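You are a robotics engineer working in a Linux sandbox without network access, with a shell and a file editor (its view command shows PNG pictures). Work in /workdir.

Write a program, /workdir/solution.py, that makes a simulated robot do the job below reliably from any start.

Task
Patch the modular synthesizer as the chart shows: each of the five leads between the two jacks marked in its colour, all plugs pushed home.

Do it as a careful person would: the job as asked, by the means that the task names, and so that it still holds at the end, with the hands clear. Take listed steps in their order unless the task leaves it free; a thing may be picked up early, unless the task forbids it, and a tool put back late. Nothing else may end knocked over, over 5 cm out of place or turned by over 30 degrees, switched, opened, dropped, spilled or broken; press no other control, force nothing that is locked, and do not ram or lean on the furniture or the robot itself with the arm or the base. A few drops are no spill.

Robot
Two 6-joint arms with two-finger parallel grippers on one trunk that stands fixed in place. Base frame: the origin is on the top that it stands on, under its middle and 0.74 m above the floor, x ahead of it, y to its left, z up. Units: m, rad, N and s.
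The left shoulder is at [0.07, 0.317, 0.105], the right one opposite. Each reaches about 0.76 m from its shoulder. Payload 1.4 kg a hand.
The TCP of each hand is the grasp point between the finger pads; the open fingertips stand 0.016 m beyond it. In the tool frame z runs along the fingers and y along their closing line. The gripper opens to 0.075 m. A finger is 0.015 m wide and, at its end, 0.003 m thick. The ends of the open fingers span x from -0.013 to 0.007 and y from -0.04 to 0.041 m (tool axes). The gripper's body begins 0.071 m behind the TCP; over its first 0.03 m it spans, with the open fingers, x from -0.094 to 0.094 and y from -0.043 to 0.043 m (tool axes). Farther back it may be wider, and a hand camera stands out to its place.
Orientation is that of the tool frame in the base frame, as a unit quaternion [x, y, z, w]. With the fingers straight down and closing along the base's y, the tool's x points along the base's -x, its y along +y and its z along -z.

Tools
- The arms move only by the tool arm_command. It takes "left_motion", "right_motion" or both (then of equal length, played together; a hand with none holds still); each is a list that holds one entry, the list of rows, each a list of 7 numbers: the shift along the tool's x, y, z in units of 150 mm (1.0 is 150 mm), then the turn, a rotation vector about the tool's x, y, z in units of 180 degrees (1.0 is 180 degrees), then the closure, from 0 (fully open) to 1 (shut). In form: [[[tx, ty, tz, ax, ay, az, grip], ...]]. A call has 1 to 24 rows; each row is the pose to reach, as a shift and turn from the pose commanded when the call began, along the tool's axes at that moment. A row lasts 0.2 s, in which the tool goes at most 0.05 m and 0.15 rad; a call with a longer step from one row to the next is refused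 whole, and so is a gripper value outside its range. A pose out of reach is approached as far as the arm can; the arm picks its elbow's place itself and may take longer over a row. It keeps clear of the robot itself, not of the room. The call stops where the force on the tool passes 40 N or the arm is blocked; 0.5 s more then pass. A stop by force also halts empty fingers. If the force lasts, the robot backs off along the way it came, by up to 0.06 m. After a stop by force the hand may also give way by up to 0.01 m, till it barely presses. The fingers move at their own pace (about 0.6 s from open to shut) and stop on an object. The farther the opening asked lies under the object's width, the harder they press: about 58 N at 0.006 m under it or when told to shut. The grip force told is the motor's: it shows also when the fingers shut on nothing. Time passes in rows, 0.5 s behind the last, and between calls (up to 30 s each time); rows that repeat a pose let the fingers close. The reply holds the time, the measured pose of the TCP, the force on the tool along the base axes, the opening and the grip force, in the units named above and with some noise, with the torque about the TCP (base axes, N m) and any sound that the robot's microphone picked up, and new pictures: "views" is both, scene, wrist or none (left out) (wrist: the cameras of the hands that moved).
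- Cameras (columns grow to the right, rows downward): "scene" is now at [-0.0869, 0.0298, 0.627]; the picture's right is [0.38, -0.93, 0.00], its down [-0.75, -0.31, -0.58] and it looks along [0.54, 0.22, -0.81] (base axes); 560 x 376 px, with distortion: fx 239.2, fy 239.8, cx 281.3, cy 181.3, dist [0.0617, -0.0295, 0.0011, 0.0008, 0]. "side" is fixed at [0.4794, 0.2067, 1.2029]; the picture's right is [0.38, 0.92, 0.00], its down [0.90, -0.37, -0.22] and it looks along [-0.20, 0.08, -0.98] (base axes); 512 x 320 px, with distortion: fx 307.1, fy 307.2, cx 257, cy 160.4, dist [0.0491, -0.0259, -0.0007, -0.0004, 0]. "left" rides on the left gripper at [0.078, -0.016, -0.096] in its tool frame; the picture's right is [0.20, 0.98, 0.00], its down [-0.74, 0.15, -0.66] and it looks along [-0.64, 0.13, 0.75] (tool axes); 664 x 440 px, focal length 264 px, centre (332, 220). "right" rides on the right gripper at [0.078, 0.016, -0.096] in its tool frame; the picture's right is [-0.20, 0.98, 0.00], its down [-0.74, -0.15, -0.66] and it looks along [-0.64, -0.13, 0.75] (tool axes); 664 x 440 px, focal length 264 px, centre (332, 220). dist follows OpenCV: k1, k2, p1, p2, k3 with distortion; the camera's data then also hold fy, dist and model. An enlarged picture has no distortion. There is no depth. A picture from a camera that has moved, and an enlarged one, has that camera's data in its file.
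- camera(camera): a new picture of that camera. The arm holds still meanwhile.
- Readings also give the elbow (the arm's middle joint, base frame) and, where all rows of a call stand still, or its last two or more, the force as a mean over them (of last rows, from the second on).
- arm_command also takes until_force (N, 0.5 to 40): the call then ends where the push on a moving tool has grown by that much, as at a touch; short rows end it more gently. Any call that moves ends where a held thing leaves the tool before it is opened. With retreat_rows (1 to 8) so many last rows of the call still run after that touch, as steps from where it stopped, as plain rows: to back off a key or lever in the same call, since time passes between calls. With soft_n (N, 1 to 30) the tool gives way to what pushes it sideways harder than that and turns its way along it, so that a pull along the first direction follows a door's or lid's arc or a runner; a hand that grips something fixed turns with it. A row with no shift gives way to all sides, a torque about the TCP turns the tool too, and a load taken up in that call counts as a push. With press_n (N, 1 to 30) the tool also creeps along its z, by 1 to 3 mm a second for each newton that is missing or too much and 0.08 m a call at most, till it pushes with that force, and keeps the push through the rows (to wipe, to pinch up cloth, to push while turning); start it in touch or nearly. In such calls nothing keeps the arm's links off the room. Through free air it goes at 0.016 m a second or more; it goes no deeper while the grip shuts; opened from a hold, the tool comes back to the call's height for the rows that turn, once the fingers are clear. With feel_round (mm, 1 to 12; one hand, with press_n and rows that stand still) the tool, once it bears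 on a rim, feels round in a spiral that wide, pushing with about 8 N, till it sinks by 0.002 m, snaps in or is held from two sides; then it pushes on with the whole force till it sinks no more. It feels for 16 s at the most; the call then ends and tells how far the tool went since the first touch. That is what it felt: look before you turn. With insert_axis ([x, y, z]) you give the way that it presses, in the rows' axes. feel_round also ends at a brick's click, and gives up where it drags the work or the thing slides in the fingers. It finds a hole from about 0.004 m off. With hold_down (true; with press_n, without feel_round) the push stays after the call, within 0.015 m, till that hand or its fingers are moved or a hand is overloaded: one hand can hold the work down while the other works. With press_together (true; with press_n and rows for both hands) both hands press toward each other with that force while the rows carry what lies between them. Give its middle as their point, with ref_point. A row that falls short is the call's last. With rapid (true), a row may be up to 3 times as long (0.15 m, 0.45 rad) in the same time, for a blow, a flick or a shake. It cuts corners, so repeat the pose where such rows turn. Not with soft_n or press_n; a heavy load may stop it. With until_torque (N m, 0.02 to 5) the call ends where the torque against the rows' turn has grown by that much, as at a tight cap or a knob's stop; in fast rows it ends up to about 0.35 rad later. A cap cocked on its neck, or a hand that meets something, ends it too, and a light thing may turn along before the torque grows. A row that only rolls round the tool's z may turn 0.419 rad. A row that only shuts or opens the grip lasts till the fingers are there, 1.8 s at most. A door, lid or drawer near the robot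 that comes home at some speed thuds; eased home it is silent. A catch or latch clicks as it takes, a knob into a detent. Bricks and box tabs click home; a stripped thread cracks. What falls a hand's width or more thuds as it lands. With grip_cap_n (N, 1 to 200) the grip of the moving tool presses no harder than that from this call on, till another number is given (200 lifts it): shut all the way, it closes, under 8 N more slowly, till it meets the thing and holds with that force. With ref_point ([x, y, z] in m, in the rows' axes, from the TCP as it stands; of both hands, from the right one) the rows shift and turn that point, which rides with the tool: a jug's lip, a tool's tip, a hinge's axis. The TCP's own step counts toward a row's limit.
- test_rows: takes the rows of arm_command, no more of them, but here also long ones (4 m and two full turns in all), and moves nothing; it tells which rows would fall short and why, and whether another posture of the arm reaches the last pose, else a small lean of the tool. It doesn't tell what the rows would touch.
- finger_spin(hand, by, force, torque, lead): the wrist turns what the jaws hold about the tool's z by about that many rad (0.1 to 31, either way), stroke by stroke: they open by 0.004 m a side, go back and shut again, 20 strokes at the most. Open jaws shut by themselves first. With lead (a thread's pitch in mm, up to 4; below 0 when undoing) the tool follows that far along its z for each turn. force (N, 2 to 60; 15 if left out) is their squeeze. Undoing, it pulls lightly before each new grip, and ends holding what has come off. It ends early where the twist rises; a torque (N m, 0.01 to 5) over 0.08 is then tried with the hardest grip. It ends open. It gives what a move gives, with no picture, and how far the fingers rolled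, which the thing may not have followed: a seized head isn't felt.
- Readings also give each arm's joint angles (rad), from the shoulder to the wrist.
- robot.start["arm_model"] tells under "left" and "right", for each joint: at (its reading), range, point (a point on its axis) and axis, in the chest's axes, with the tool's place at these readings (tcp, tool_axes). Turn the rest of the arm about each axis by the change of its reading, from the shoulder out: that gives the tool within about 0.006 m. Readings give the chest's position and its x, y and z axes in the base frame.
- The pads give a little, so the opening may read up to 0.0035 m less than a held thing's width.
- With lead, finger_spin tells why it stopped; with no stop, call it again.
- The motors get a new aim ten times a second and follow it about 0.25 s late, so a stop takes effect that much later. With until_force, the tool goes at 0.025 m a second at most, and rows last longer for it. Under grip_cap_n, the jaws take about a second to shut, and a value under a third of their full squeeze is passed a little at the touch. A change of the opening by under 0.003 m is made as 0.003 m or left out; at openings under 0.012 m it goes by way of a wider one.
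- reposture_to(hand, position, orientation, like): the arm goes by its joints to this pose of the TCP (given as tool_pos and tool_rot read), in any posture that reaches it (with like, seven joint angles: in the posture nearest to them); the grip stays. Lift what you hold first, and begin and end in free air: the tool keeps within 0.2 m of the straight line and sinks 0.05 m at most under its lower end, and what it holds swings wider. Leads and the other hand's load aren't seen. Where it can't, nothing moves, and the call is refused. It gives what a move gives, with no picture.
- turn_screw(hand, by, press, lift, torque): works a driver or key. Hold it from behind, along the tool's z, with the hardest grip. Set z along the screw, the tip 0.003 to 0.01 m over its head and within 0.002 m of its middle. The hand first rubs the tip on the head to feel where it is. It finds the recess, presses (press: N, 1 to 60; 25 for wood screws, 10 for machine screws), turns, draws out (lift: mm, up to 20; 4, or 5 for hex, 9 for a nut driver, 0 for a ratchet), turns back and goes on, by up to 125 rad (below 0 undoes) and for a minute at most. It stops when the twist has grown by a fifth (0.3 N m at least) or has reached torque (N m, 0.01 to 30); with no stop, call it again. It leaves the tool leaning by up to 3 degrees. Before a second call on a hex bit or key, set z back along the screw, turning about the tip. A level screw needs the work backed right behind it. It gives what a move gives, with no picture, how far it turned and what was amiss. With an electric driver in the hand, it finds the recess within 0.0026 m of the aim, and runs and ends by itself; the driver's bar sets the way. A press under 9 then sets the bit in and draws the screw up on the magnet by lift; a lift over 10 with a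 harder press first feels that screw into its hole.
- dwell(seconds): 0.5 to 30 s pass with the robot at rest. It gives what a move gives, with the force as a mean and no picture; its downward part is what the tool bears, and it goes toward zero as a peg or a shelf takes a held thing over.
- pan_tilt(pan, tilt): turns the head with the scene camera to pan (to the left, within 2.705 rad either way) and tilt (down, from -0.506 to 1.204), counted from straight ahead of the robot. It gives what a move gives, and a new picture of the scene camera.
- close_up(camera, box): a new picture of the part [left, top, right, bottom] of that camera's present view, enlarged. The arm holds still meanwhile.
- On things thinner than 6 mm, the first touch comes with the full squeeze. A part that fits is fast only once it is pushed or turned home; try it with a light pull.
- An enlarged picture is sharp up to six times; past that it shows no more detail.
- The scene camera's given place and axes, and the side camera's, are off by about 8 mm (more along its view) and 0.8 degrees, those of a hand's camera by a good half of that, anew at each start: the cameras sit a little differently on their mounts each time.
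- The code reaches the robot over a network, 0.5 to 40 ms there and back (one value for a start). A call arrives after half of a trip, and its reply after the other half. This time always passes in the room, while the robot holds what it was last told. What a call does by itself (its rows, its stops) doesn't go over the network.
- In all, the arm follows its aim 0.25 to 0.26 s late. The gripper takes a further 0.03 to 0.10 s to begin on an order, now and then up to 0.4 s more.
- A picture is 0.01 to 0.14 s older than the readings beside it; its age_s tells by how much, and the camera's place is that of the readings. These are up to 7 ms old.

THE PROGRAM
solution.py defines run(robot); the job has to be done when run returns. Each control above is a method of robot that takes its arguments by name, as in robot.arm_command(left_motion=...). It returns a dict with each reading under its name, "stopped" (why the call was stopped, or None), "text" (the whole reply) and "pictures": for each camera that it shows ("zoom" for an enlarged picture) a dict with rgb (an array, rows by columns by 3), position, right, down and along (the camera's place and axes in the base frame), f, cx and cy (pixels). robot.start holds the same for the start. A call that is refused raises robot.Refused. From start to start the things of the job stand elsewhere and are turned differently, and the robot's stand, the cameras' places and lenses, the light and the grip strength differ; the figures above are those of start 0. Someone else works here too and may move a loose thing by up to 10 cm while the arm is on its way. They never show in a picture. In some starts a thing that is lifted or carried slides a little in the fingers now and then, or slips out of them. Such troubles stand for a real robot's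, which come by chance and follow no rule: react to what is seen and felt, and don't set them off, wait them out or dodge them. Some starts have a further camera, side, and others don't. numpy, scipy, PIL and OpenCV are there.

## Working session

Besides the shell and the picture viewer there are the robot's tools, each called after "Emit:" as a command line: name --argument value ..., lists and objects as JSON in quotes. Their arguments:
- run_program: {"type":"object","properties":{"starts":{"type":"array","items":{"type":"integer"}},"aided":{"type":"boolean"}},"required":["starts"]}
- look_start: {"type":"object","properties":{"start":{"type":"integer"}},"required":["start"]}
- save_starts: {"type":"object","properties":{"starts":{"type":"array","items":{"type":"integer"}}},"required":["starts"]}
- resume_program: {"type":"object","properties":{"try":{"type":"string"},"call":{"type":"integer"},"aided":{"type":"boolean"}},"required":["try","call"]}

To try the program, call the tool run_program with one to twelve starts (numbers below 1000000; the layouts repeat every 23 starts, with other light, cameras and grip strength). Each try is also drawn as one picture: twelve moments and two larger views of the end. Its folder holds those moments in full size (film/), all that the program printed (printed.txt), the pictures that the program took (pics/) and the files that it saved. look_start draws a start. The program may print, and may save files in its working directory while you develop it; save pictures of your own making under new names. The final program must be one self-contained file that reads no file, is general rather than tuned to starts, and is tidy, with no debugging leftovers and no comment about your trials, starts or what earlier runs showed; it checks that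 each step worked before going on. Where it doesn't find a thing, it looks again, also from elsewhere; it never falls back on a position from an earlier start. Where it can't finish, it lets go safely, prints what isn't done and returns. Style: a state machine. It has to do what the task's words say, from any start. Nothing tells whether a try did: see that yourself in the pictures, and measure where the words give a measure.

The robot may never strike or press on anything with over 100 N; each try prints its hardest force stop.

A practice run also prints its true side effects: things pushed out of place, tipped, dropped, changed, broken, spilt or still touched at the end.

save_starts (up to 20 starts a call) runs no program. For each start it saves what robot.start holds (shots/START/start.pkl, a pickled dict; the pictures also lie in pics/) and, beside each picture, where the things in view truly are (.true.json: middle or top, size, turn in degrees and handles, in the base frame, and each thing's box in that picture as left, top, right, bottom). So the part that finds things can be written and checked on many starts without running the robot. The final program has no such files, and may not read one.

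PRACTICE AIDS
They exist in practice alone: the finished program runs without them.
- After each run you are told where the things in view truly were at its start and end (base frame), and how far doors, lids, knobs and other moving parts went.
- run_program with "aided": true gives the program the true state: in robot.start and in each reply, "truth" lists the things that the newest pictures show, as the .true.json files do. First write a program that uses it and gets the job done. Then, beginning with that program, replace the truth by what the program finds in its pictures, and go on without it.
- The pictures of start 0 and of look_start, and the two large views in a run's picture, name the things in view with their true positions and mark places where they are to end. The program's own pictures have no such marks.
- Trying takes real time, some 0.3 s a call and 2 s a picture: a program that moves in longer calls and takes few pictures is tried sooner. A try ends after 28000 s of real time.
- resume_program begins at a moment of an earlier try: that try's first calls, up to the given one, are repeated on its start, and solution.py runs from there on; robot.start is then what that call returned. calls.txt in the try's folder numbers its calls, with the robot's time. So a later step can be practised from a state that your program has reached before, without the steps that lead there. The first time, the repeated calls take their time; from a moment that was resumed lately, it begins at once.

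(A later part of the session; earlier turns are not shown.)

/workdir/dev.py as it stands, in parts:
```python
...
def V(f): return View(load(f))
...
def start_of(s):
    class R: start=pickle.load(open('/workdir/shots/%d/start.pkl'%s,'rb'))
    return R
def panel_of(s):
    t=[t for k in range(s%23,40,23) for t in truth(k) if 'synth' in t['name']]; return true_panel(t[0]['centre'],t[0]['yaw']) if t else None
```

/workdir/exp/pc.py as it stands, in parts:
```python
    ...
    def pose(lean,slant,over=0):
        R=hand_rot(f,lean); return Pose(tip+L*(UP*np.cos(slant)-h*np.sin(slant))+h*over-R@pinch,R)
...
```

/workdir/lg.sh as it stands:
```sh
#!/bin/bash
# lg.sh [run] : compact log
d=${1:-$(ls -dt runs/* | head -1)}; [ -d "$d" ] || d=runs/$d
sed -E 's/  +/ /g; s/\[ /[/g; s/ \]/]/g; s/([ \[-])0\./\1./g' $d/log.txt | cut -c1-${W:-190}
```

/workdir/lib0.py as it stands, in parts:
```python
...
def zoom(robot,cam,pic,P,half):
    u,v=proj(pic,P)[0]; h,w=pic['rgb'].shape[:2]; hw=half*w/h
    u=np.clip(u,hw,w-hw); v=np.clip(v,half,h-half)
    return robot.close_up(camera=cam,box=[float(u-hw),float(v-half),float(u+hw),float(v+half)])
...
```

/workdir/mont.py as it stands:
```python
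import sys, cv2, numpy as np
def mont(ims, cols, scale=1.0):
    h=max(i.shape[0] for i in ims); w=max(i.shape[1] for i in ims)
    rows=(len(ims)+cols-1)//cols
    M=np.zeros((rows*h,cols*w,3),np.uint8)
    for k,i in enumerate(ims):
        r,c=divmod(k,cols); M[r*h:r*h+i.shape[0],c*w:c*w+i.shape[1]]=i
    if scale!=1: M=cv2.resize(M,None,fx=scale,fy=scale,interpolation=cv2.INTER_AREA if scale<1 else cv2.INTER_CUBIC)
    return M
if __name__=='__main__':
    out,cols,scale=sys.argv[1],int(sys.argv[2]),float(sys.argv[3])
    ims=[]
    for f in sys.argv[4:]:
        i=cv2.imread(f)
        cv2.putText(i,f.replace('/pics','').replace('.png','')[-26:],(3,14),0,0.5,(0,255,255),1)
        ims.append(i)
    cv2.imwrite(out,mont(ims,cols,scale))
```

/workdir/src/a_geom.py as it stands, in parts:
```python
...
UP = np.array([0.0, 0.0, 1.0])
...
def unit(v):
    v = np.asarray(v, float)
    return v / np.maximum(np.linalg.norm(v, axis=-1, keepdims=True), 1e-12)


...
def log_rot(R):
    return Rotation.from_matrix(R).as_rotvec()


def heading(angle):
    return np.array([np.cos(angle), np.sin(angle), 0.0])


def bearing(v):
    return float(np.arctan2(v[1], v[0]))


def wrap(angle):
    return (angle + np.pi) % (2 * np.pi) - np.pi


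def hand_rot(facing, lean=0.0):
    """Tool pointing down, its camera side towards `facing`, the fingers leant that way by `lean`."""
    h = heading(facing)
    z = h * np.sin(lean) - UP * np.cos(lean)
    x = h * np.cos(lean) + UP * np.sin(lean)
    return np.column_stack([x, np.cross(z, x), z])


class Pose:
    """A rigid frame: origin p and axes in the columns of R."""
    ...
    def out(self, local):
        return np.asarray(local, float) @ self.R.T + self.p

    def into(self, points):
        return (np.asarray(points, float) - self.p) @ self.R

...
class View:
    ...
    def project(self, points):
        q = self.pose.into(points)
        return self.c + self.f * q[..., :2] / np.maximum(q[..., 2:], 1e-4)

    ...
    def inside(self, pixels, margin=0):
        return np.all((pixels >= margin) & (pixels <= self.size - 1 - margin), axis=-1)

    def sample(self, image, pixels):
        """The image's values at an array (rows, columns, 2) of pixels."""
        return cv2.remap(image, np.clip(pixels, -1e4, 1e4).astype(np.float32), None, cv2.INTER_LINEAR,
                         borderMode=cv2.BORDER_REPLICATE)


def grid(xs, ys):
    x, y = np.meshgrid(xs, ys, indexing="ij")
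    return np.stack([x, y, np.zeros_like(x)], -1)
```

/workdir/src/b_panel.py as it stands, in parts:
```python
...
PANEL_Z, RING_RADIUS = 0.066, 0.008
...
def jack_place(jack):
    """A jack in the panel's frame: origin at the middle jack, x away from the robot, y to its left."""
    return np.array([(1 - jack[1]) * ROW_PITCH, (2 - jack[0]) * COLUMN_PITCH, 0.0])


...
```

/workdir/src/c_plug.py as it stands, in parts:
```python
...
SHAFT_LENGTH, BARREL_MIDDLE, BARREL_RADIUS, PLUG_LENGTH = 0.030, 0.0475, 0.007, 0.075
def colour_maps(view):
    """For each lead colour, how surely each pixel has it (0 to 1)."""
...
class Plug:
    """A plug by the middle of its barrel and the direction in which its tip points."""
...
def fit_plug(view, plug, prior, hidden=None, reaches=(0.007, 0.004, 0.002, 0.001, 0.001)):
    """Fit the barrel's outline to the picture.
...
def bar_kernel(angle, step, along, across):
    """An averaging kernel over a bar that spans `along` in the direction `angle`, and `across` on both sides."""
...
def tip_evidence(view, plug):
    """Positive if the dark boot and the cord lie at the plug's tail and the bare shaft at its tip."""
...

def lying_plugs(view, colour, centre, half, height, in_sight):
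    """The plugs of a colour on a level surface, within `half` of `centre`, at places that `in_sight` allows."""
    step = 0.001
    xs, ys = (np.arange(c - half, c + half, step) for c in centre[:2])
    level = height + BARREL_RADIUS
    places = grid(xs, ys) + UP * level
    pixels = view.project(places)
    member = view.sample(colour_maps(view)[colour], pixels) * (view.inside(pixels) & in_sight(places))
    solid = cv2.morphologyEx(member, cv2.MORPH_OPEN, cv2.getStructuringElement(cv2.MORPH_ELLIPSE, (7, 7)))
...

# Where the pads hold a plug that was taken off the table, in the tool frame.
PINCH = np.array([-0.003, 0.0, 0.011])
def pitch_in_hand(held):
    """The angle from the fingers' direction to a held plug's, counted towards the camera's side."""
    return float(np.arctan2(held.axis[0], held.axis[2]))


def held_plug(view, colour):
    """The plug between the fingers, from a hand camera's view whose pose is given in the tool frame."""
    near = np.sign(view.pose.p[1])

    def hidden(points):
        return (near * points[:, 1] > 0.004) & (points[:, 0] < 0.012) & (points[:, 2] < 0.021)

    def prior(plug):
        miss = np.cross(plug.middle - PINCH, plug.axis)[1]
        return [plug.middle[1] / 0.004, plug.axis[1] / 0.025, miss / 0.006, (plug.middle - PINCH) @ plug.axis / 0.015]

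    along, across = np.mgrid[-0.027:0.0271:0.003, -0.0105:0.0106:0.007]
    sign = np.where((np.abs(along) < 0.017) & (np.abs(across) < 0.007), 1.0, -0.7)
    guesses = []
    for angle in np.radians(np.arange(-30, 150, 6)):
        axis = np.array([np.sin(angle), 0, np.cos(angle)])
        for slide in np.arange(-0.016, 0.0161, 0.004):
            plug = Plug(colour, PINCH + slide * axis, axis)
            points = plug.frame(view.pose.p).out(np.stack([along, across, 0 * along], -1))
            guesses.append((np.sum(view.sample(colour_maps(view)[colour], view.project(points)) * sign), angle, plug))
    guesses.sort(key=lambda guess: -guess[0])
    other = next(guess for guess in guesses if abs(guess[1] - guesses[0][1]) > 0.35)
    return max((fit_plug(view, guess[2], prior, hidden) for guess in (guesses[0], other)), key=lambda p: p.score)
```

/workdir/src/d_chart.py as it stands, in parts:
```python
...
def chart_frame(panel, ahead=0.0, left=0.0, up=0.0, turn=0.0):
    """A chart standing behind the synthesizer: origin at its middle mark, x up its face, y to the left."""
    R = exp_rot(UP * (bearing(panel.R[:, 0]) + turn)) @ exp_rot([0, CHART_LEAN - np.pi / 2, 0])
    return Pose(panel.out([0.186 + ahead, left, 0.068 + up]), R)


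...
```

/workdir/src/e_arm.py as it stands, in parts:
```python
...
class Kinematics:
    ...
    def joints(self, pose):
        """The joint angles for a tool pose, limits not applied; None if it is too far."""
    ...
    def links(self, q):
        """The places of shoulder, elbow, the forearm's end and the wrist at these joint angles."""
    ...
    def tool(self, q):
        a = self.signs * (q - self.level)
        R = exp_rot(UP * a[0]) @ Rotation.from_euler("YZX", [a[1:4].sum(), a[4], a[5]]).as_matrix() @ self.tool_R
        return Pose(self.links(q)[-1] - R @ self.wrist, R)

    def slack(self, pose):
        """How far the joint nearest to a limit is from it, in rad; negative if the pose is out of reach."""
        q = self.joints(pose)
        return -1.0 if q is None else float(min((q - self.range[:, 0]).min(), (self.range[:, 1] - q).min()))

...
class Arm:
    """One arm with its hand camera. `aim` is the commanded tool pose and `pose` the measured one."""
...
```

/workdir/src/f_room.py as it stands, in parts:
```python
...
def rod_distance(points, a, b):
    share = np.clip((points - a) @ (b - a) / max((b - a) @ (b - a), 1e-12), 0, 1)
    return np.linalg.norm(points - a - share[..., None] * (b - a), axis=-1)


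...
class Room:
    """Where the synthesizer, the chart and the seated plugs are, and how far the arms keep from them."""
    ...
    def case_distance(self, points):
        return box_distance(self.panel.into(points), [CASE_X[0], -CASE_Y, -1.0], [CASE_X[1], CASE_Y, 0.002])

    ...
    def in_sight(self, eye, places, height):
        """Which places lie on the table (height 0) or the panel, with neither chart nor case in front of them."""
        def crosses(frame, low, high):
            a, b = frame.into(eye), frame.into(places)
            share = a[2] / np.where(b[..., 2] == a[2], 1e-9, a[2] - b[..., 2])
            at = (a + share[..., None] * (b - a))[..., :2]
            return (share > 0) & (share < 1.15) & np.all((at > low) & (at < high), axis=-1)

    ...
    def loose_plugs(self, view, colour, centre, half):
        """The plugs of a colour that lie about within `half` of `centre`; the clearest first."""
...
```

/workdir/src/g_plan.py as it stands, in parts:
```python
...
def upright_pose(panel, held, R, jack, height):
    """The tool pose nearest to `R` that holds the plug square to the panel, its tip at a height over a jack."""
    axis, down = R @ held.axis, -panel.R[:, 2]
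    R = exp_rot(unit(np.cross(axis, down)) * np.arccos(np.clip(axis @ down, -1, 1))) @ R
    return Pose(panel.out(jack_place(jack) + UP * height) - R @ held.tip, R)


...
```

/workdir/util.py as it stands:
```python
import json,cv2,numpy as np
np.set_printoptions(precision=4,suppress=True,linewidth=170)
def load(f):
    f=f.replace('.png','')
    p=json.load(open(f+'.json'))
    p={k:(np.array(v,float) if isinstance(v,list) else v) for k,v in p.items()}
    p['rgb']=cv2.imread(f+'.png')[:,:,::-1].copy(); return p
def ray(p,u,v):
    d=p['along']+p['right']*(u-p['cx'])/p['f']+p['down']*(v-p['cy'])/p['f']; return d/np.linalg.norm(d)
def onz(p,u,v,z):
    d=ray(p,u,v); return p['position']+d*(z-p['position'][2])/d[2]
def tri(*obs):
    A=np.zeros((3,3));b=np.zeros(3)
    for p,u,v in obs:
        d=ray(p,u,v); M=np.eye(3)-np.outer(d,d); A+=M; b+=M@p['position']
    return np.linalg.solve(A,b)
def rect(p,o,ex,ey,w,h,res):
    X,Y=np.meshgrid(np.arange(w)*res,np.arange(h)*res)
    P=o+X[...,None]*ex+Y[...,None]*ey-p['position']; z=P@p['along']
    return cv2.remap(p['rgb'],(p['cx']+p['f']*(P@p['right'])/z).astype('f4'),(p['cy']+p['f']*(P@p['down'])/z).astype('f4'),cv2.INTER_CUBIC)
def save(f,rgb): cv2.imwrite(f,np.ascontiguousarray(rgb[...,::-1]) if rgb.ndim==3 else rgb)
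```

```bash
cd /workdir; cat > t3.py <<'EOF'
from dev import *
np.set_printoptions(precision=3,suppress=True,linewidth=200)
a=Arm(start_of(0),'left'); kin=a.kin
def jac(q):
    p=kin.tool(q); J=np.zeros((6,6))
    for i in range(6):
        d=kin.tool(q+1e-5*np.eye(6)[i]); J[:,i]=np.r_[d.p-p.p,log_rot(d.R@p.R.T)]/1e-5
    return J
K=np.array([62,62,62,10,10,10.])
def own(pose):
    q=kin.joints(pose); sh,el,_,_=kin.links(q); p=pose.out([[0.0744,-0.0194,-0.1431],[-0.029,0,-0.0484]]); r=np.array([.0572,.0859])
    return min((rod_distance(p,kin.base,kin.base+UP*0.075)-r-0.05).min(),(rod_distance(p,sh,el)-r-0.0202).min())
for name,hs,force,back in (('entry',(0.003,-0.012),7,0.0),('entry',(0.003,-0.012),7,0.008),('press',(-0.012,-0.03),20,0.0),('press',(-0.012,-0.03),20,0.012)):
  print(name,back)
  for r in (0.096,0.105,0.12,0.135,0.15):
    pan=Pose(kin.base+[r,0,PANEL_Z],np.eye(3)); jack=(2,1); line=[]
    for pitch in np.radians([-20,-10,-5,0,5,10,15,20,30]):
        ax=np.array([np.sin(pitch),0,np.cos(pitch)]); held=Plug('red',PINCH+back*ax,ax); best=(-1,0); n=0
        for f in np.radians(np.arange(0,360,5)):
            ps=[upright_pose(pan,held,hand_rot(f,-pitch),jack,h) for h in hs]
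            if min(kin.slack(p) for p in ps)<0.005: continue
            q=kin.joints(ps[1]); F=np.array([0,0,-force]); w=np.r_[F,np.cross(ps[1].R@held.tip,F)]
            c=kin.tool(q+jac(q).T@w/K)
            if kin.slack(c)<0.0: continue
            g=min(own(p) for p in ps+[c]); n+=g>0
            if g>best[0]: best=(g,np.degrees(wrap(f-np.pi)))
        line.append('%4d/%4d/%2d'%(best[0]*1e3,best[1],n) if best[0]>-1 else '      -     ')
    print('%.3f'%r,*line)
EOF
python3 t3.py
```

```text
entry 0.0
0.096       -        15/  20/21   12/  20/20    7/  15/14    1/  10/ 4   -4/  10/ 0  -11/   4/ 0  -15/  59/ 0  -22/  40/ 0
0.105       -        22/  24/33   20/  20/31   15/  20/24    9/  15/19    2/  15/ 9   -4/  10/ 0   -8/  65/ 0  -14/  49/ 0
0.120   20/ -74/12   35/  30/41   32/  30/41   28/  24/41   21/  20/37   15/  20/33    8/  15/28    4/  80/25    0/  59/ 0
0.135   43/  54/26   47/  35/47   45/  35/49   41/  30/51   34/  30/47   28/  24/40   21/  20/34   17/  90/29   14/  70/19
0.150   60/  45/34   59/  40/55   57/  40/55   53/  35/53   47/  30/51   41/  30/47   34/  24/40   31/  95/33   30/  80/25
entry 0.008
0.096       -            -        15/  20/11   11/  15/19    6/  10/15    0/  10/ 0   -7/   4/ 0  -10/  54/ 0  -18/  35/ 0
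0.105       -            -        23/  20/25   19/  20/29   13/  15/27    6/  15/21    0/  10/ 0   -4/  59/ 0  -10/  45/ 0
0.120       -        37/  30/35   35/  30/39   31/  24/39   25/  24/37   18/  20/31   12/  15/28    8/  70/22    2/  54/ 4
0.135   30/  85/15   49/  35/49   47/  35/51   44/  30/47   37/  30/43   31/  24/39   24/  20/32   21/  80/27   17/  65/19
0.150   51/ -70/26   61/  40/57   59/  40/55   56/  35/53   50/  30/47   44/  30/43   37/  24/39   34/  90/32   32/  75/23
press 0.0
0.096   13/  20/25    8/  20/10    5/  20/ 6   -3/  15/ 0  -15/  10/ 0  -27/   4/ 0  -38/  80/ 0  -40/  70/ 0  -49/  49/ 0
0.105   20/  24/31   15/  24/22   13/  24/13    3/  20/ 5   -7/  15/ 0  -20/  10/ 0  -30/  90/ 0  -30/  80/ 0  -38/  59/ 0
0.120   33/  30/39   28/  30/33   25/  30/26   16/  24/18    4/  20/ 7   -7/  15/ 0  -17/  99/ 0  -16/  90/ 0  -21/  70/ 0
0.135   45/  35/41   41/  35/39   38/  35/37   28/  30/30   17/  24/23    4/  20/13   -4/ 110/ 0   -1/  99/ 0    0/  85/ 0
0.150   57/  40/45   53/  40/43   50/  40/43   40/  35/43   29/  30/38   17/  24/41    8/ 110/36   13/ 104/20   15/  90/10
press 0.012
0.096       -        12/  20/18    9/  20/13    2/  15/ 3   -9/  10/ 0  -22/   0/ 0  -32/  70/ 0  -36/  59/ 0  -48/  40/ 0
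0.105       -        20/  24/31   17/  24/20    9/  20/12   -1/  15/ 0  -14/   4/ 0  -25/  80/ 0  -27/  70/ 0  -37/  49/ 0
0.120   28/  54/18   33/  30/37   30/  30/33   21/  24/25   10/  20/17   -1/  15/ 0  -12/  90/ 0  -12/  80/ 0  -18/  65/ 0
0.135   48/  40/28   45/  35/41   43/  35/39   33/  30/39   22/  24/31   10/  20/29    1/  99/12    2/  90/ 4    0/  75/ 0
0.150   60/  45/32   57/  40/45   54/  40/45   45/  35/45   34/  30/49   23/  24/43   13/ 110/36   17/  99/26   14/  80/ 8
```

```bash
cd /workdir; ./lg.sh 013_start0 | grep -v FAILED | tail -32 | cut -c1-170 | grep -v route | head -24; ls runs/013_start0/pics | tail -16 | grep png | tr '\n' ' '
```

```text
 miss [.7 .3 3.9]
== push yellow call 33 t52
 l t54.5 p [.2 .322 .12] z [.29 -.14 -.95] f156 err [.4 -1.4 6.] F [-2.2 -.8 5.] o .0123 57.8
 l t56.0 p [.198 .322 .116] z [.31 -.14 -.94] f156 err [-1.7 -1.9 20.3] F [-3.9 -.7 21.7] o .0123 57.9
 l t56.9 p [.196 .322 .114] z [.32 -.14 -.94] f156 err [-3.3 -2.1 23.5] F [-7.4 -1.6 25.9] o .0123 58.0
 l t57.8 p [.196 .322 .112] z [.33 -.13 -.94] f156 err [-3.9 -2.6 28.1] F [-8. -1.3 31.1] o .0123 58.3
 l t60.1 p [.196 .322 .114] z [.34 -.13 -.93] f156 err [-.2 .1 4.3] F [-1.9 -.8 9.2] o .0123 57.9 stops so far: 1, the hardest at 40 N
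 l t61.1 p [.195 .322 .11] z [.35 -.13 -.93] f156 err [-.7 .2 6.5] F [-3.3 -.5 12.] o .0123 58.4 stops so far: 1, the hardest at 40 N
 l t62.0 p [.195 .322 .108] z [.35 -.13 -.93] f156 err [-.7 -.3 10.8] F [-5.1 . 17.] o .0123 57.4 stops so far: 1, the hardest at 40 N
 l t62.9 p [.195 .322 .106] z [.35 -.13 -.93] f156 err [-1. -.3 14.8] F [-7. -.1 20.8] o .0123 57.9 stops so far: 1, the hardest at 40 N
 l t231.1 p [.195 .322 .102] z [.36 -.13 -.93] f156 err [-.1 .4 4.8] F [-6.5 -1.6 19.6] o .0123 57.6 stops so far: 1, the hardest at 40 N
 l t663.1 p [.195 .323 .095] z [.35 -.14 -.93] f156 err [.1 . .] F [-5.2 -1.7 18.9] o .0123 57.9 stops so far: 1, the hardest at 40 N
== let_go yellow call 730 t663
 l t664.0 p [.2 .327 .083] z [.34 -.13 -.93] f156 err [5. 3.8 -11.9] F [.6 .3 5.8] o .0283 .1 stops so far: 1, the hardest at 40 N
 l t666.2 p [.201 .324 .187] z [.39 -.11 -.91] f155 err [6.7 1. -18.1] F [-.3 .1 -1.6] o .0283 .1 stops so far: 1, the hardest at 40 N
 pic call 733 close_up scene ('y', [.23, .087, .024], 53) ('y', [.204, .318, .074], 1)
== choose_lead yellow call 733 t666
== search yellow call 733 t666
 pic call 734 close_up scene ('y', [.23, .087, .024], 53) ('y', [.204, .318, .074], 1)
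 loose ['yellow [.2479 .1007 .007] ax[-.57 -.82 -.01] dir-124 pitch-91 s0.65']
 grip ('left', True, 'yellow [.2479 .1007 .007] ax[-.57 -.82 -.01] dir-124 pitch-91 s0.65', array([-.01, .22, -.98]), -126)
== approach yellow call 734 t666
 l t673.8 p [.249 .085 .063] z [-.03 .23 -.97] f-126 err [1.8 3.5 -17.9] F [-3.8 4. -1.1] o .0333 .0 stops so far: 1, the hardest at 40 N
 pic call 737 close_up left ('y', [.23, .087, .024], 53) ('y', [.204, .318, .074], 1)
034_zoom.png 035_left.png 037_left.png 039_left.png 041_left.png 785_zoom.png 786_zoom.png 790_zoom.png 
```

```bash
cd /workdir && python3 mont.py v/a.png 3 0.8 runs/013_start0/pics/785_zoom.png runs/013_start0/pics/786_zoom.png runs/013_start0/pics/790_zoom.png
```

```text
(no output)
```

View /workdir/v/a.png

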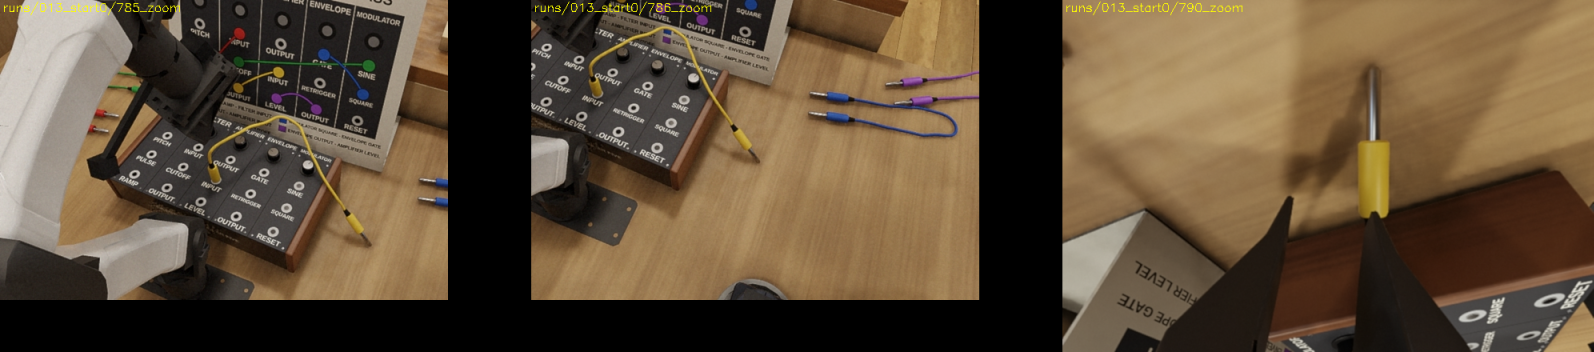

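```bash
cd /workdir && python3 - <<'EOF'
s=open('src/c_plug.py').read()
a=s.index('def lying_plugs'); b=s.index('# Where the pads hold')
s=s[:a]+'''def resting_height(axis):
    """How high the middle of a plug is over what it rests on."""
    return max(-BARREL_MIDDLE * axis[2] + 0.001, BARREL_RADIUS * np.hypot(*axis[:2]) + 0.015 * abs(axis[2]))


def resting_plug(view, colour, place, along, height):
    """The plug, lying or propped on its tip, that best explains a bar seen at `place` on a level surface."""
    def prior(plug):
        afloat = (plug.middle[2] - resting_height(plug.axis) - height) / 0.003
        return [1.5 * np.sign(afloat) * np.sqrt(np.log1p(afloat ** 2)), plug.axis[2] / 0.3]

    def merit(plug):
        return plug.score + 0.2 * np.clip(tip_evidence(view, plug), -1, 0.7) - 0.1 * abs(plug.axis[2])

    sight = unit(place - view.pose.p)
    across = unit(sight - sight @ along * along)
    guesses = []
    for share in np.sin(np.radians([0, 22, 45, 70])) / -across[2]:
        for sign in (1, -1) if share < 1 else ():
            axis = share * across + sign * np.sqrt(1 - share ** 2) * along
            middle = place + sight * (height + resting_height(axis) - place[2]) / sight[2]
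            guesses.append(fit_plug(view, Plug(colour, middle, axis), prior, reaches=(0.005, 0.0025)))
    return max((fit_plug(view, plug, prior, reaches=(0.002, 0.001)) for plug in sorted(guesses, key=merit)[-3:]), key=merit)


def lying_plugs(view, colour, centre, half, height, in_sight):
    """The plugs of a colour on a level surface, within `half` of `centre`, at places that `in_sight` allows."""
    step = 0.001
    xs, ys = (np.arange(c - half, c + half, step) for c in centre[:2])
    places = grid(xs, ys) + UP * (height + BARREL_RADIUS)
    pixels = view.project(places)
    member = view.sample(colour_maps(view)[colour], pixels) * (view.inside(pixels) & in_sight(places))
    solid = cv2.morphologyEx(member, cv2.MORPH_OPEN, cv2.getStructuringElement(cv2.MORPH_ELLIPSE, (9, 9)))
    if solid.max() < 0.5:
        return []
    angles = np.radians(np.arange(0, 180, 10))
    match = np.array([cv2.filter2D(0.5 * (member + solid), -1, bar_kernel(a, step, (-0.018, 0.018), (0, 0.0062)))
                      - 0.7 * cv2.filter2D(solid, -1, bar_kernel(a, step, (-0.018, 0.018), (0.012, 0.016)))
                      for a in angles])
    best, plugs = match.max(axis=0), []
    for _ in range(4):
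        i, j = np.unravel_index(best.argmax(), best.shape)
        if best[i, j] < 0.4:
            break
        along, offset = heading(angles[match[:, i, j].argmax()]), places - places[i, j]
        bar = (np.abs(offset @ along) < 0.034) & (np.abs(offset @ np.cross(UP, along)) < 0.012)
        best[bar] = 0
        weight = solid[bar] * (solid[bar] > 0.4) + 1e-9
        plugs.append(resting_plug(view, colour, weight @ places[bar] / weight.sum(), along, height))
    return [plug for plug in plugs if plug.score > 0.45]


def standing_plug(view, colour, panel, jack, rise):
    """The plug that stands in a jack, about `rise` short of home; its `rise` tells how much it is."""
    def prior(plug):
        return np.r_[(panel.into(plug.middle) - jack_place(jack))[:2] / 0.0003, (plug.axis @ panel.R)[:2] / 0.02]

    middle = panel.out(jack_place(jack) + UP * (BARREL_MIDDLE - SHAFT_LENGTH + rise))
    plug = fit_plug(view, Plug(colour, middle, -panel.R[:, 2]), prior, reaches=(0.007, 0.003, 0.0015))
    plug.rise = panel.into(plug.middle)[2] - BARREL_MIDDLE + SHAFT_LENGTH
    return plug


'''+s[b:]
s=s.replace('''    near = np.sign(view.pose.p[1])

    def hidden(points):
        return (near * points[:, 1] > 0.004) & (points[:, 0] < 0.012) & (points[:, 2] < 0.021)
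''','''    def hidden(points):
        beside = np.abs(points[:, 1] - points[:, 1].mean()) > 0.0042
        return beside & (points[:, 0] < 0.011) & (points[:, 2] < 0.021)
''')
s=s.replace("np.arange(-30, 150, 6)","np.arange(-36, 150, 6)")
open('src/c_plug.py','w').write(s)
s=open('src/f_room.py').read()
s=s.replace('''        return on_table & ~on_case & (self.case_distance(places) > -0.01) \\
            & ~crosses(self.chart, [-0.13, -0.2], [0.16, 0.2])''','''        return on_table & ~on_case & ~crosses(self.chart, [-0.13, -0.2], [0.16, 0.2])''')
open('src/f_room.py','w').write(s)
EOF
cat >> dev.py <<'EOF'
def ps(p): return None if p is None else '%s %s tilt%d dir%d pitch%.1f s%.2f'%(p.colour,p.middle.round(4),np.degrees(np.arccos(-p.axis[2])),np.degrees(bearing(p.axis)),np.degrees(pitch_in_hand(p)),p.score)
def room_of(s,panel=None):
    R=start_of(s); room=Room([Arm(R,'left'),Arm(R,'right')]); room.panel=panel or panel_of(s); room.chart=chart_frame(room.panel); return room
np.set_printoptions(precision=4,suppress=True,linewidth=200)
EOF
cat > t4.py <<'EOF'
from dev import *
ims=[]
for s,f,c,h in [(0,'013_start0/pics/786_zoom',[0.25,0.05],0.25),(0,'013_start0/pics/790_zoom',[0.24,0.09],0.09),(2,'013_start2/pics/007_zoom',[0.3,-0.08],0.3),(2,'013_start2/pics/014_zoom',[0.25,-0.18],0.09),(2,'013_start2/pics/016_zoom',[0.25,-0.18],0.04),(2,'013_start2/pics/086_zoom',[0.25,-0.05],0.3),(2,'013_start2/pics/088_zoom',[0.29,-0.03],0.09),(2,'013_start2/pics/091_zoom',[0.29,-0.03],0.04),(2,'013_start2/pics/109_zoom',[0.29,-0.03],0.09)]:
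    room=room_of(s); v=V('runs/'+f); t=time.time()
    if s==0 or '086' in f: room.seated={(2,1):'yellow'}
    P=room.loose_plugs(v,'yellow',c,h); print(f[-8:],'%.1fs'%(time.time()-t),*[ps(p) for p in P],sep=' | ')
print('held')
for f in ['015_start2/pics/066_zoom','015_start2/pics/069_zoom','015_start2/pics/072_zoom','013_start2/pics/064_zoom']+[f[5:-4] for f in sorted(glob.glob('runs/017_start2/pics/*zoom.png'))]:
    v=V('runs/'+f); v.pose=room.arms[0].mount; p=held_plug(v,'yellow'); print(f,ps(p),p.tip)
EOF
python3 t4.py
```

```text
786_zoom | 0.7s | yellow [0.2473 0.1005 0.0081] tilt85 dir-123 pitch-98.0 s0.62
790_zoom | 0.3s | yellow [0.2257 0.0953 0.0281] tilt55 dir-114 pitch-148.3 s0.88
007_zoom | 0.9s | yellow [ 0.2798 -0.201   0.0085] tilt96 dir59 pitch78.1 s0.57 | yellow [ 0.2469 -0.179   0.0077] tilt92 dir58 pitch84.8 s0.52
014_zoom | 0.5s | yellow [ 0.2818 -0.2238 -0.01  ] tilt79 dir53 pitch107.0 s0.82 | yellow [ 0.25   -0.1824  0.0096] tilt86 dir54 pitch95.3 s0.79
016_zoom | 0.5s | yellow [ 0.2511 -0.1817  0.011 ] tilt87 dir54 pitch95.0 s0.96 | yellow [ 0.2857 -0.2179 -0.0052] tilt87 dir-120 pitch-95.1 s0.67
086_zoom | 1.3s | yellow [ 0.2904 -0.035   0.0094] tilt79 dir-52 pitch106.5 s0.70
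088_zoom | 0.0s
091_zoom | 0.2s | yellow [ 0.2873 -0.0271  0.0163] tilt78 dir-51 pitch108.2 s0.92
109_zoom | 0.0s
held
015_start2/pics/066_zoom yellow [-0.0044  0.0025  0.0128] tilt158 dir1 pitch21.7 s0.78 [0.0132 0.0028 0.0569]
015_start2/pics/069_zoom yellow [-0.0067  0.0028  0.0146] tilt157 dir1 pitch22.8 s0.92 [0.0117 0.0032 0.0584]
015_start2/pics/072_zoom yellow [-0.0047  0.0027  0.012 ] tilt159 dir1 pitch20.3 s0.77 [0.0118 0.0031 0.0566]
013_start2/pics/064_zoom yellow [-0.0036  0.0026  0.0138] tilt155 dir1 pitch24.1 s0.81 [0.0158 0.003  0.0571]
017_start2/pics/026_zoom yellow [-0.003   0.0029  0.0134] tilt83 dir0 pitch97.0 s0.92 [0.0441 0.0032 0.0076]
017_start2/pics/032_zoom yellow [-0.0033  0.0029  0.0133] tilt90 dir0 pitch89.4 s0.69 [0.0442 0.0031 0.0138]
017_start2/pics/035_zoom yellow [-0.0049  0.003   0.0142] tilt113 dir0 pitch66.5 s0.77 [0.0386 0.003  0.0331]
017_start2/pics/037_zoom yellow [-0.0067  0.003   0.0146] tilt145 dir0 pitch34.6 s0.80 [0.0203 0.0032 0.0537]
017_start2/pics/039_zoom yellow [-0.0047  0.0021  0.0105] tilt160 dir2 pitch19.5 s0.75 [0.0112 0.0028 0.0552]
017_start2/pics/041_zoom yellow [-0.0056  0.0021  0.0077] tilt172 dir14 pitch6.8 s0.65 [0.     0.0036 0.0548]
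017_start2/pics/045_zoom yellow [-0.0058  0.0022  0.0109] tilt164 dir1 pitch15.6 s0.73 [0.0069 0.0026 0.0566]
```

```bash
cd /workdir && ls && wc -l src/*
```

```text
__pycache__
build.sh
dbg.py
dev.py
exp
kin.py
lg.sh
lib0.py
mont.py
pics
res.sh
runs
shots
solution.py
src
start0
t1.py
t2.py
t3.py
t4.py
tl.sh
util.py
v
   99 src/a_geom.py
  121 src/b_panel.py
  261 src/c_plug.py
   41 src/d_chart.py
  166 src/e_arm.py
  163 src/f_room.py
  157 src/g_plan.py
  278 src/h_job.py
 1286 total
```

```bash
cd /workdir && cat src/a_geom.py src/b_panel.py
```

```text
import cv2
import numpy as np
from scipy import ndimage
from scipy.optimize import least_squares, minimize
from scipy.spatial.transform import Rotation

UP = np.array([0.0, 0.0, 1.0])


# ------------------------------------------------------------------ geometry

def unit(v):
    v = np.asarray(v, float)
    return v / np.maximum(np.linalg.norm(v, axis=-1, keepdims=True), 1e-12)


def exp_rot(v):
    return Rotation.from_rotvec(v).as_matrix()


def log_rot(R):
    return Rotation.from_matrix(R).as_rotvec()


def heading(angle):
    return np.array([np.cos(angle), np.sin(angle), 0.0])


def bearing(v):
    return float(np.arctan2(v[1], v[0]))


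def wrap(angle):
    return (angle + np.pi) % (2 * np.pi) - np.pi


def hand_rot(facing, lean=0.0):
    """Tool pointing down, its camera side towards `facing`, the fingers leant that way by `lean`."""
    h = heading(facing)
    z = h * np.sin(lean) - UP * np.cos(lean)
    x = h * np.cos(lean) + UP * np.sin(lean)
    return np.column_stack([x, np.cross(z, x), z])


class Pose:
    """A rigid frame: origin p and axes in the columns of R."""

    def __init__(self, p, R):
        self.p, self.R = np.array(p, float), np.array(R, float)

    def out(self, local):
        return np.asarray(local, float) @ self.R.T + self.p

    def into(self, points):
        return (np.asarray(points, float) - self.p) @ self.R

    def __mul__(self, other):
        return Pose(self.out(other.p), self.R @ other.R)

    def inverse(self):
        return Pose(-self.p @ self.R, self.R.T)


class View:
    """An undistorted picture with its pinhole camera."""

    def __init__(self, picture):
        self.rgb = np.ascontiguousarray(picture["rgb"])
        axes = np.column_stack([picture["right"], picture["down"], picture["along"]])
        self.pose = Pose(picture["position"], Rotation.from_matrix(axes).as_matrix())
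        self.f = float(picture["f"])
        self.c = np.array([picture["cx"], picture["cy"]], float) - 0.5
        self.size = np.array(self.rgb.shape[1::-1])

    def project(self, points):
        q = self.pose.into(points)
        return self.c + self.f * q[..., :2] / np.maximum(q[..., 2:], 1e-4)

    def rays(self, pixels):
        xy = (np.asarray(pixels, float) - self.c) / self.f
        return np.concatenate([xy, np.ones_like(xy[..., :1])], -1) @ self.pose.R.T

    def on_plane(self, pixels, frame):
        """Where the pixels' rays meet the frame's xy plane, in that frame."""
        o, d = frame.into(self.pose.p), self.rays(pixels) @ frame.R
        return o - d * o[2] / d[..., 2:]

    def inside(self, pixels, margin=0):
        return np.all((pixels >= margin) & (pixels <= self.size - 1 - margin), axis=-1)

    def sample(self, image, pixels):
        """The image's values at an array (rows, columns, 2) of pixels."""
        return cv2.remap(image, np.clip(pixels, -1e4, 1e4).astype(np.float32), None, cv2.INTER_LINEAR,
                         borderMode=cv2.BORDER_REPLICATE)


def grid(xs, ys):
    x, y = np.meshgrid(xs, ys, indexing="ij")
    return np.stack([x, y, np.zeros_like(x)], -1)


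# ------------------------------------------------------------------ the synthesizer's panel

COLUMN_PITCH, ROW_PITCH = 0.062, 0.044
PANEL_Z, RING_RADIUS = 0.066, 0.008
CASE_X, CASE_Y = (-0.067, 0.123), 0.167
JACKS = [(column, row) for column in range(5) for row in range(3)]


def jack_place(jack):
    """A jack in the panel's frame: origin at the middle jack, x away from the robot, y to its left."""
    return np.array([(1 - jack[1]) * ROW_PITCH, (2 - jack[0]) * COLUMN_PITCH, 0.0])


JACK_PLACES = np.array([jack_place(jack) for jack in JACKS])


def whiteness(view):
    return np.log(view.rgb.min(axis=2).astype(np.float32) + 12.0)


def ring_response(view, white, frame, xs, ys, size=1.0):
    """How much each place of the frame's plane looks like a light ring, of `size` jacks, on a dark ground."""
    step = (xs[1] - xs[0]) / size
    pixels = view.project(frame.out(grid(xs, ys)))
    flat = view.sample(white, pixels)
    n = int(0.0115 / step) + 1
    dx, dy = np.mgrid[-n:n + 1, -n:n + 1] * step
    radius, sector = np.hypot(dx, dy), np.floor(np.arctan2(dy, dx) / (np.pi / 4)) % 8
    contrasts = []
    for k in range(8):
        ring = (sector == k) & (radius > 0.0047) & (radius < 0.0074)
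        ground = (sector == k) & (radius > 0.0087) & (radius < 0.0108)
        contrasts.append(cv2.filter2D(flat, -1, (ring / ring.sum() - ground / ground.sum()).astype(np.float32)))
    response = np.sort(contrasts, axis=0)[1:4].mean(axis=0)
    return np.clip(response, 0, 0.6) * view.inside(pixels, 2)


def ring_centre(view, white, frame, guess):
    """The middle of the ring near `guess` from its outer edge, and the share of the edge that was seen."""
    angles = np.linspace(0, 2 * np.pi, 48, endpoint=False)
    spokes = np.column_stack([np.cos(angles), np.sin(angles), 0 * angles])
    radii = np.arange(0.0052, 0.0109, 0.00015)
    centre, share = np.array(guess, float), 0.0
    for _ in range(2):
        pixels = view.project(frame.out(centre + spokes[:, None] * radii[None, :, None]))
        profile = ndimage.gaussian_filter1d(np.exp(view.sample(white, pixels)), 2, axis=1)
        drop = -np.gradient(profile, axis=1)
        weight = np.maximum(drop - 0.6 * drop.max(axis=1, keepdims=True), 0) + 1e-9
        edge = (weight * radii).sum(axis=1) / weight.sum(axis=1)
        good = view.inside(pixels).all(axis=1) & (profile[:, 4] > 1.35 * profile[:, -5])
        basis = np.column_stack([spokes[:, :2], np.ones(len(angles))])
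        fit = np.array([0.0, 0.0, RING_RADIUS])
        for band in (0.002, 0.001, 0.0006, 0.0004):
            used = good & (np.abs(edge - basis @ fit) < band)
            if used.sum() < 22:
                return centre, 0.0
            fit = np.linalg.lstsq(basis[used], edge[used], rcond=None)[0]
        if abs(fit[2] - RING_RADIUS) > 0.0012:
            return centre, 0.0
        centre, share = centre + [fit[0], fit[1], 0.0], used.mean()
    return centre, share


def search_panel(view, guess, reach, turn):
    """Slide and turn the jack pattern over the picture, about the guess, till it sits on the most rings."""
    step = 0.001
    xs = np.arange(-ROW_PITCH - reach - 0.04, ROW_PITCH + reach + 0.04, step)
    ys = np.arange(-2 * COLUMN_PITCH - reach - 0.03, 2 * COLUMN_PITCH + reach + 0.03, step)
    response = ring_response(view, whiteness(view), guess, xs, ys)
    spread = ndimage.gaussian_filter(ndimage.maximum_filter(response ** 2, 7), 2)
    n = int(reach / step)
    best = (0.0, guess)
    for angle in np.arange(-turn, turn + 1e-6, np.radians(1.5)):
        R = exp_rot(UP * angle)
        cells = np.round(((JACK_PLACES @ R.T)[:, :2] - [xs[0], ys[0]]) / step).astype(int)
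        padded = np.pad(spread, n)
        votes = sum(padded[i:i + 2 * n + 1, j:j + 2 * n + 1] for i, j in cells)
        i, j = np.unravel_index(votes.argmax(), votes.shape)
        if votes[i, j] > best[0]:
            best = (votes[i, j], guess * Pose([(i - n) * step, (j - n) * step, 0], R))
    return best[1]


def fit_panel(view, guess, tilt_doubt=0.05):
    """The panel's pose from the rings near their guessed places; also the jacks whose rings were seen."""
    white, panel, seen = whiteness(view), guess, {}
    for window in (0.011, 0.005, 0.002):
        offsets = np.arange(-window - 0.012, window + 0.0121, 0.001)
        found = {}
        for jack, place in zip(JACKS, JACK_PLACES):
            if not view.inside(view.project(panel.out(place)), 4):
                continue
            response = ring_response(view, white, panel, place[0] + offsets, place[1] + offsets)[12:-12, 12:-12]
            i, j = np.unravel_index(response.argmax(), response.shape)
            if response[i, j] > 0.1:
                centre, share = ring_centre(view, white, panel, place + [offsets[12 + i], offsets[12 + j], 0])
                if share > 0.45:
                    found[jack] = (view.project(panel.out(centre)), share)
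        if len(found) < 3:
            return guess, {}
        places = np.array([jack_place(jack) for jack in found])
        pixels = np.array([pixel for pixel, _ in found.values()])
        shares = np.array([share for _, share in found.values()])

        def moved(x):
            return guess * Pose(x[:3], exp_rot(x[3:]))

        def misses(x):
            return (view.on_plane(pixels, moved(x)) - places)[:, :2]

        def residuals(x):
            doubts = [0.02, 0.02, 0.01, tilt_doubt, tilt_doubt, 0.1]
            return np.r_[(misses(x) * shares[:, None]).ravel() / 0.0003, x / doubts]

        x = least_squares(residuals, np.zeros(6), loss="soft_l1", x_scale=0.01).x
        x = least_squares(residuals, x, loss="cauchy", f_scale=2.0, x_scale=0.01).x
        panel = moved(x)
        seen = {jack: found[jack][1] for jack, miss in zip(found, np.linalg.norm(misses(x), axis=1)) if miss < 0.001}
    return (panel, seen) if len(seen) >= 3 else (guess, {})
```

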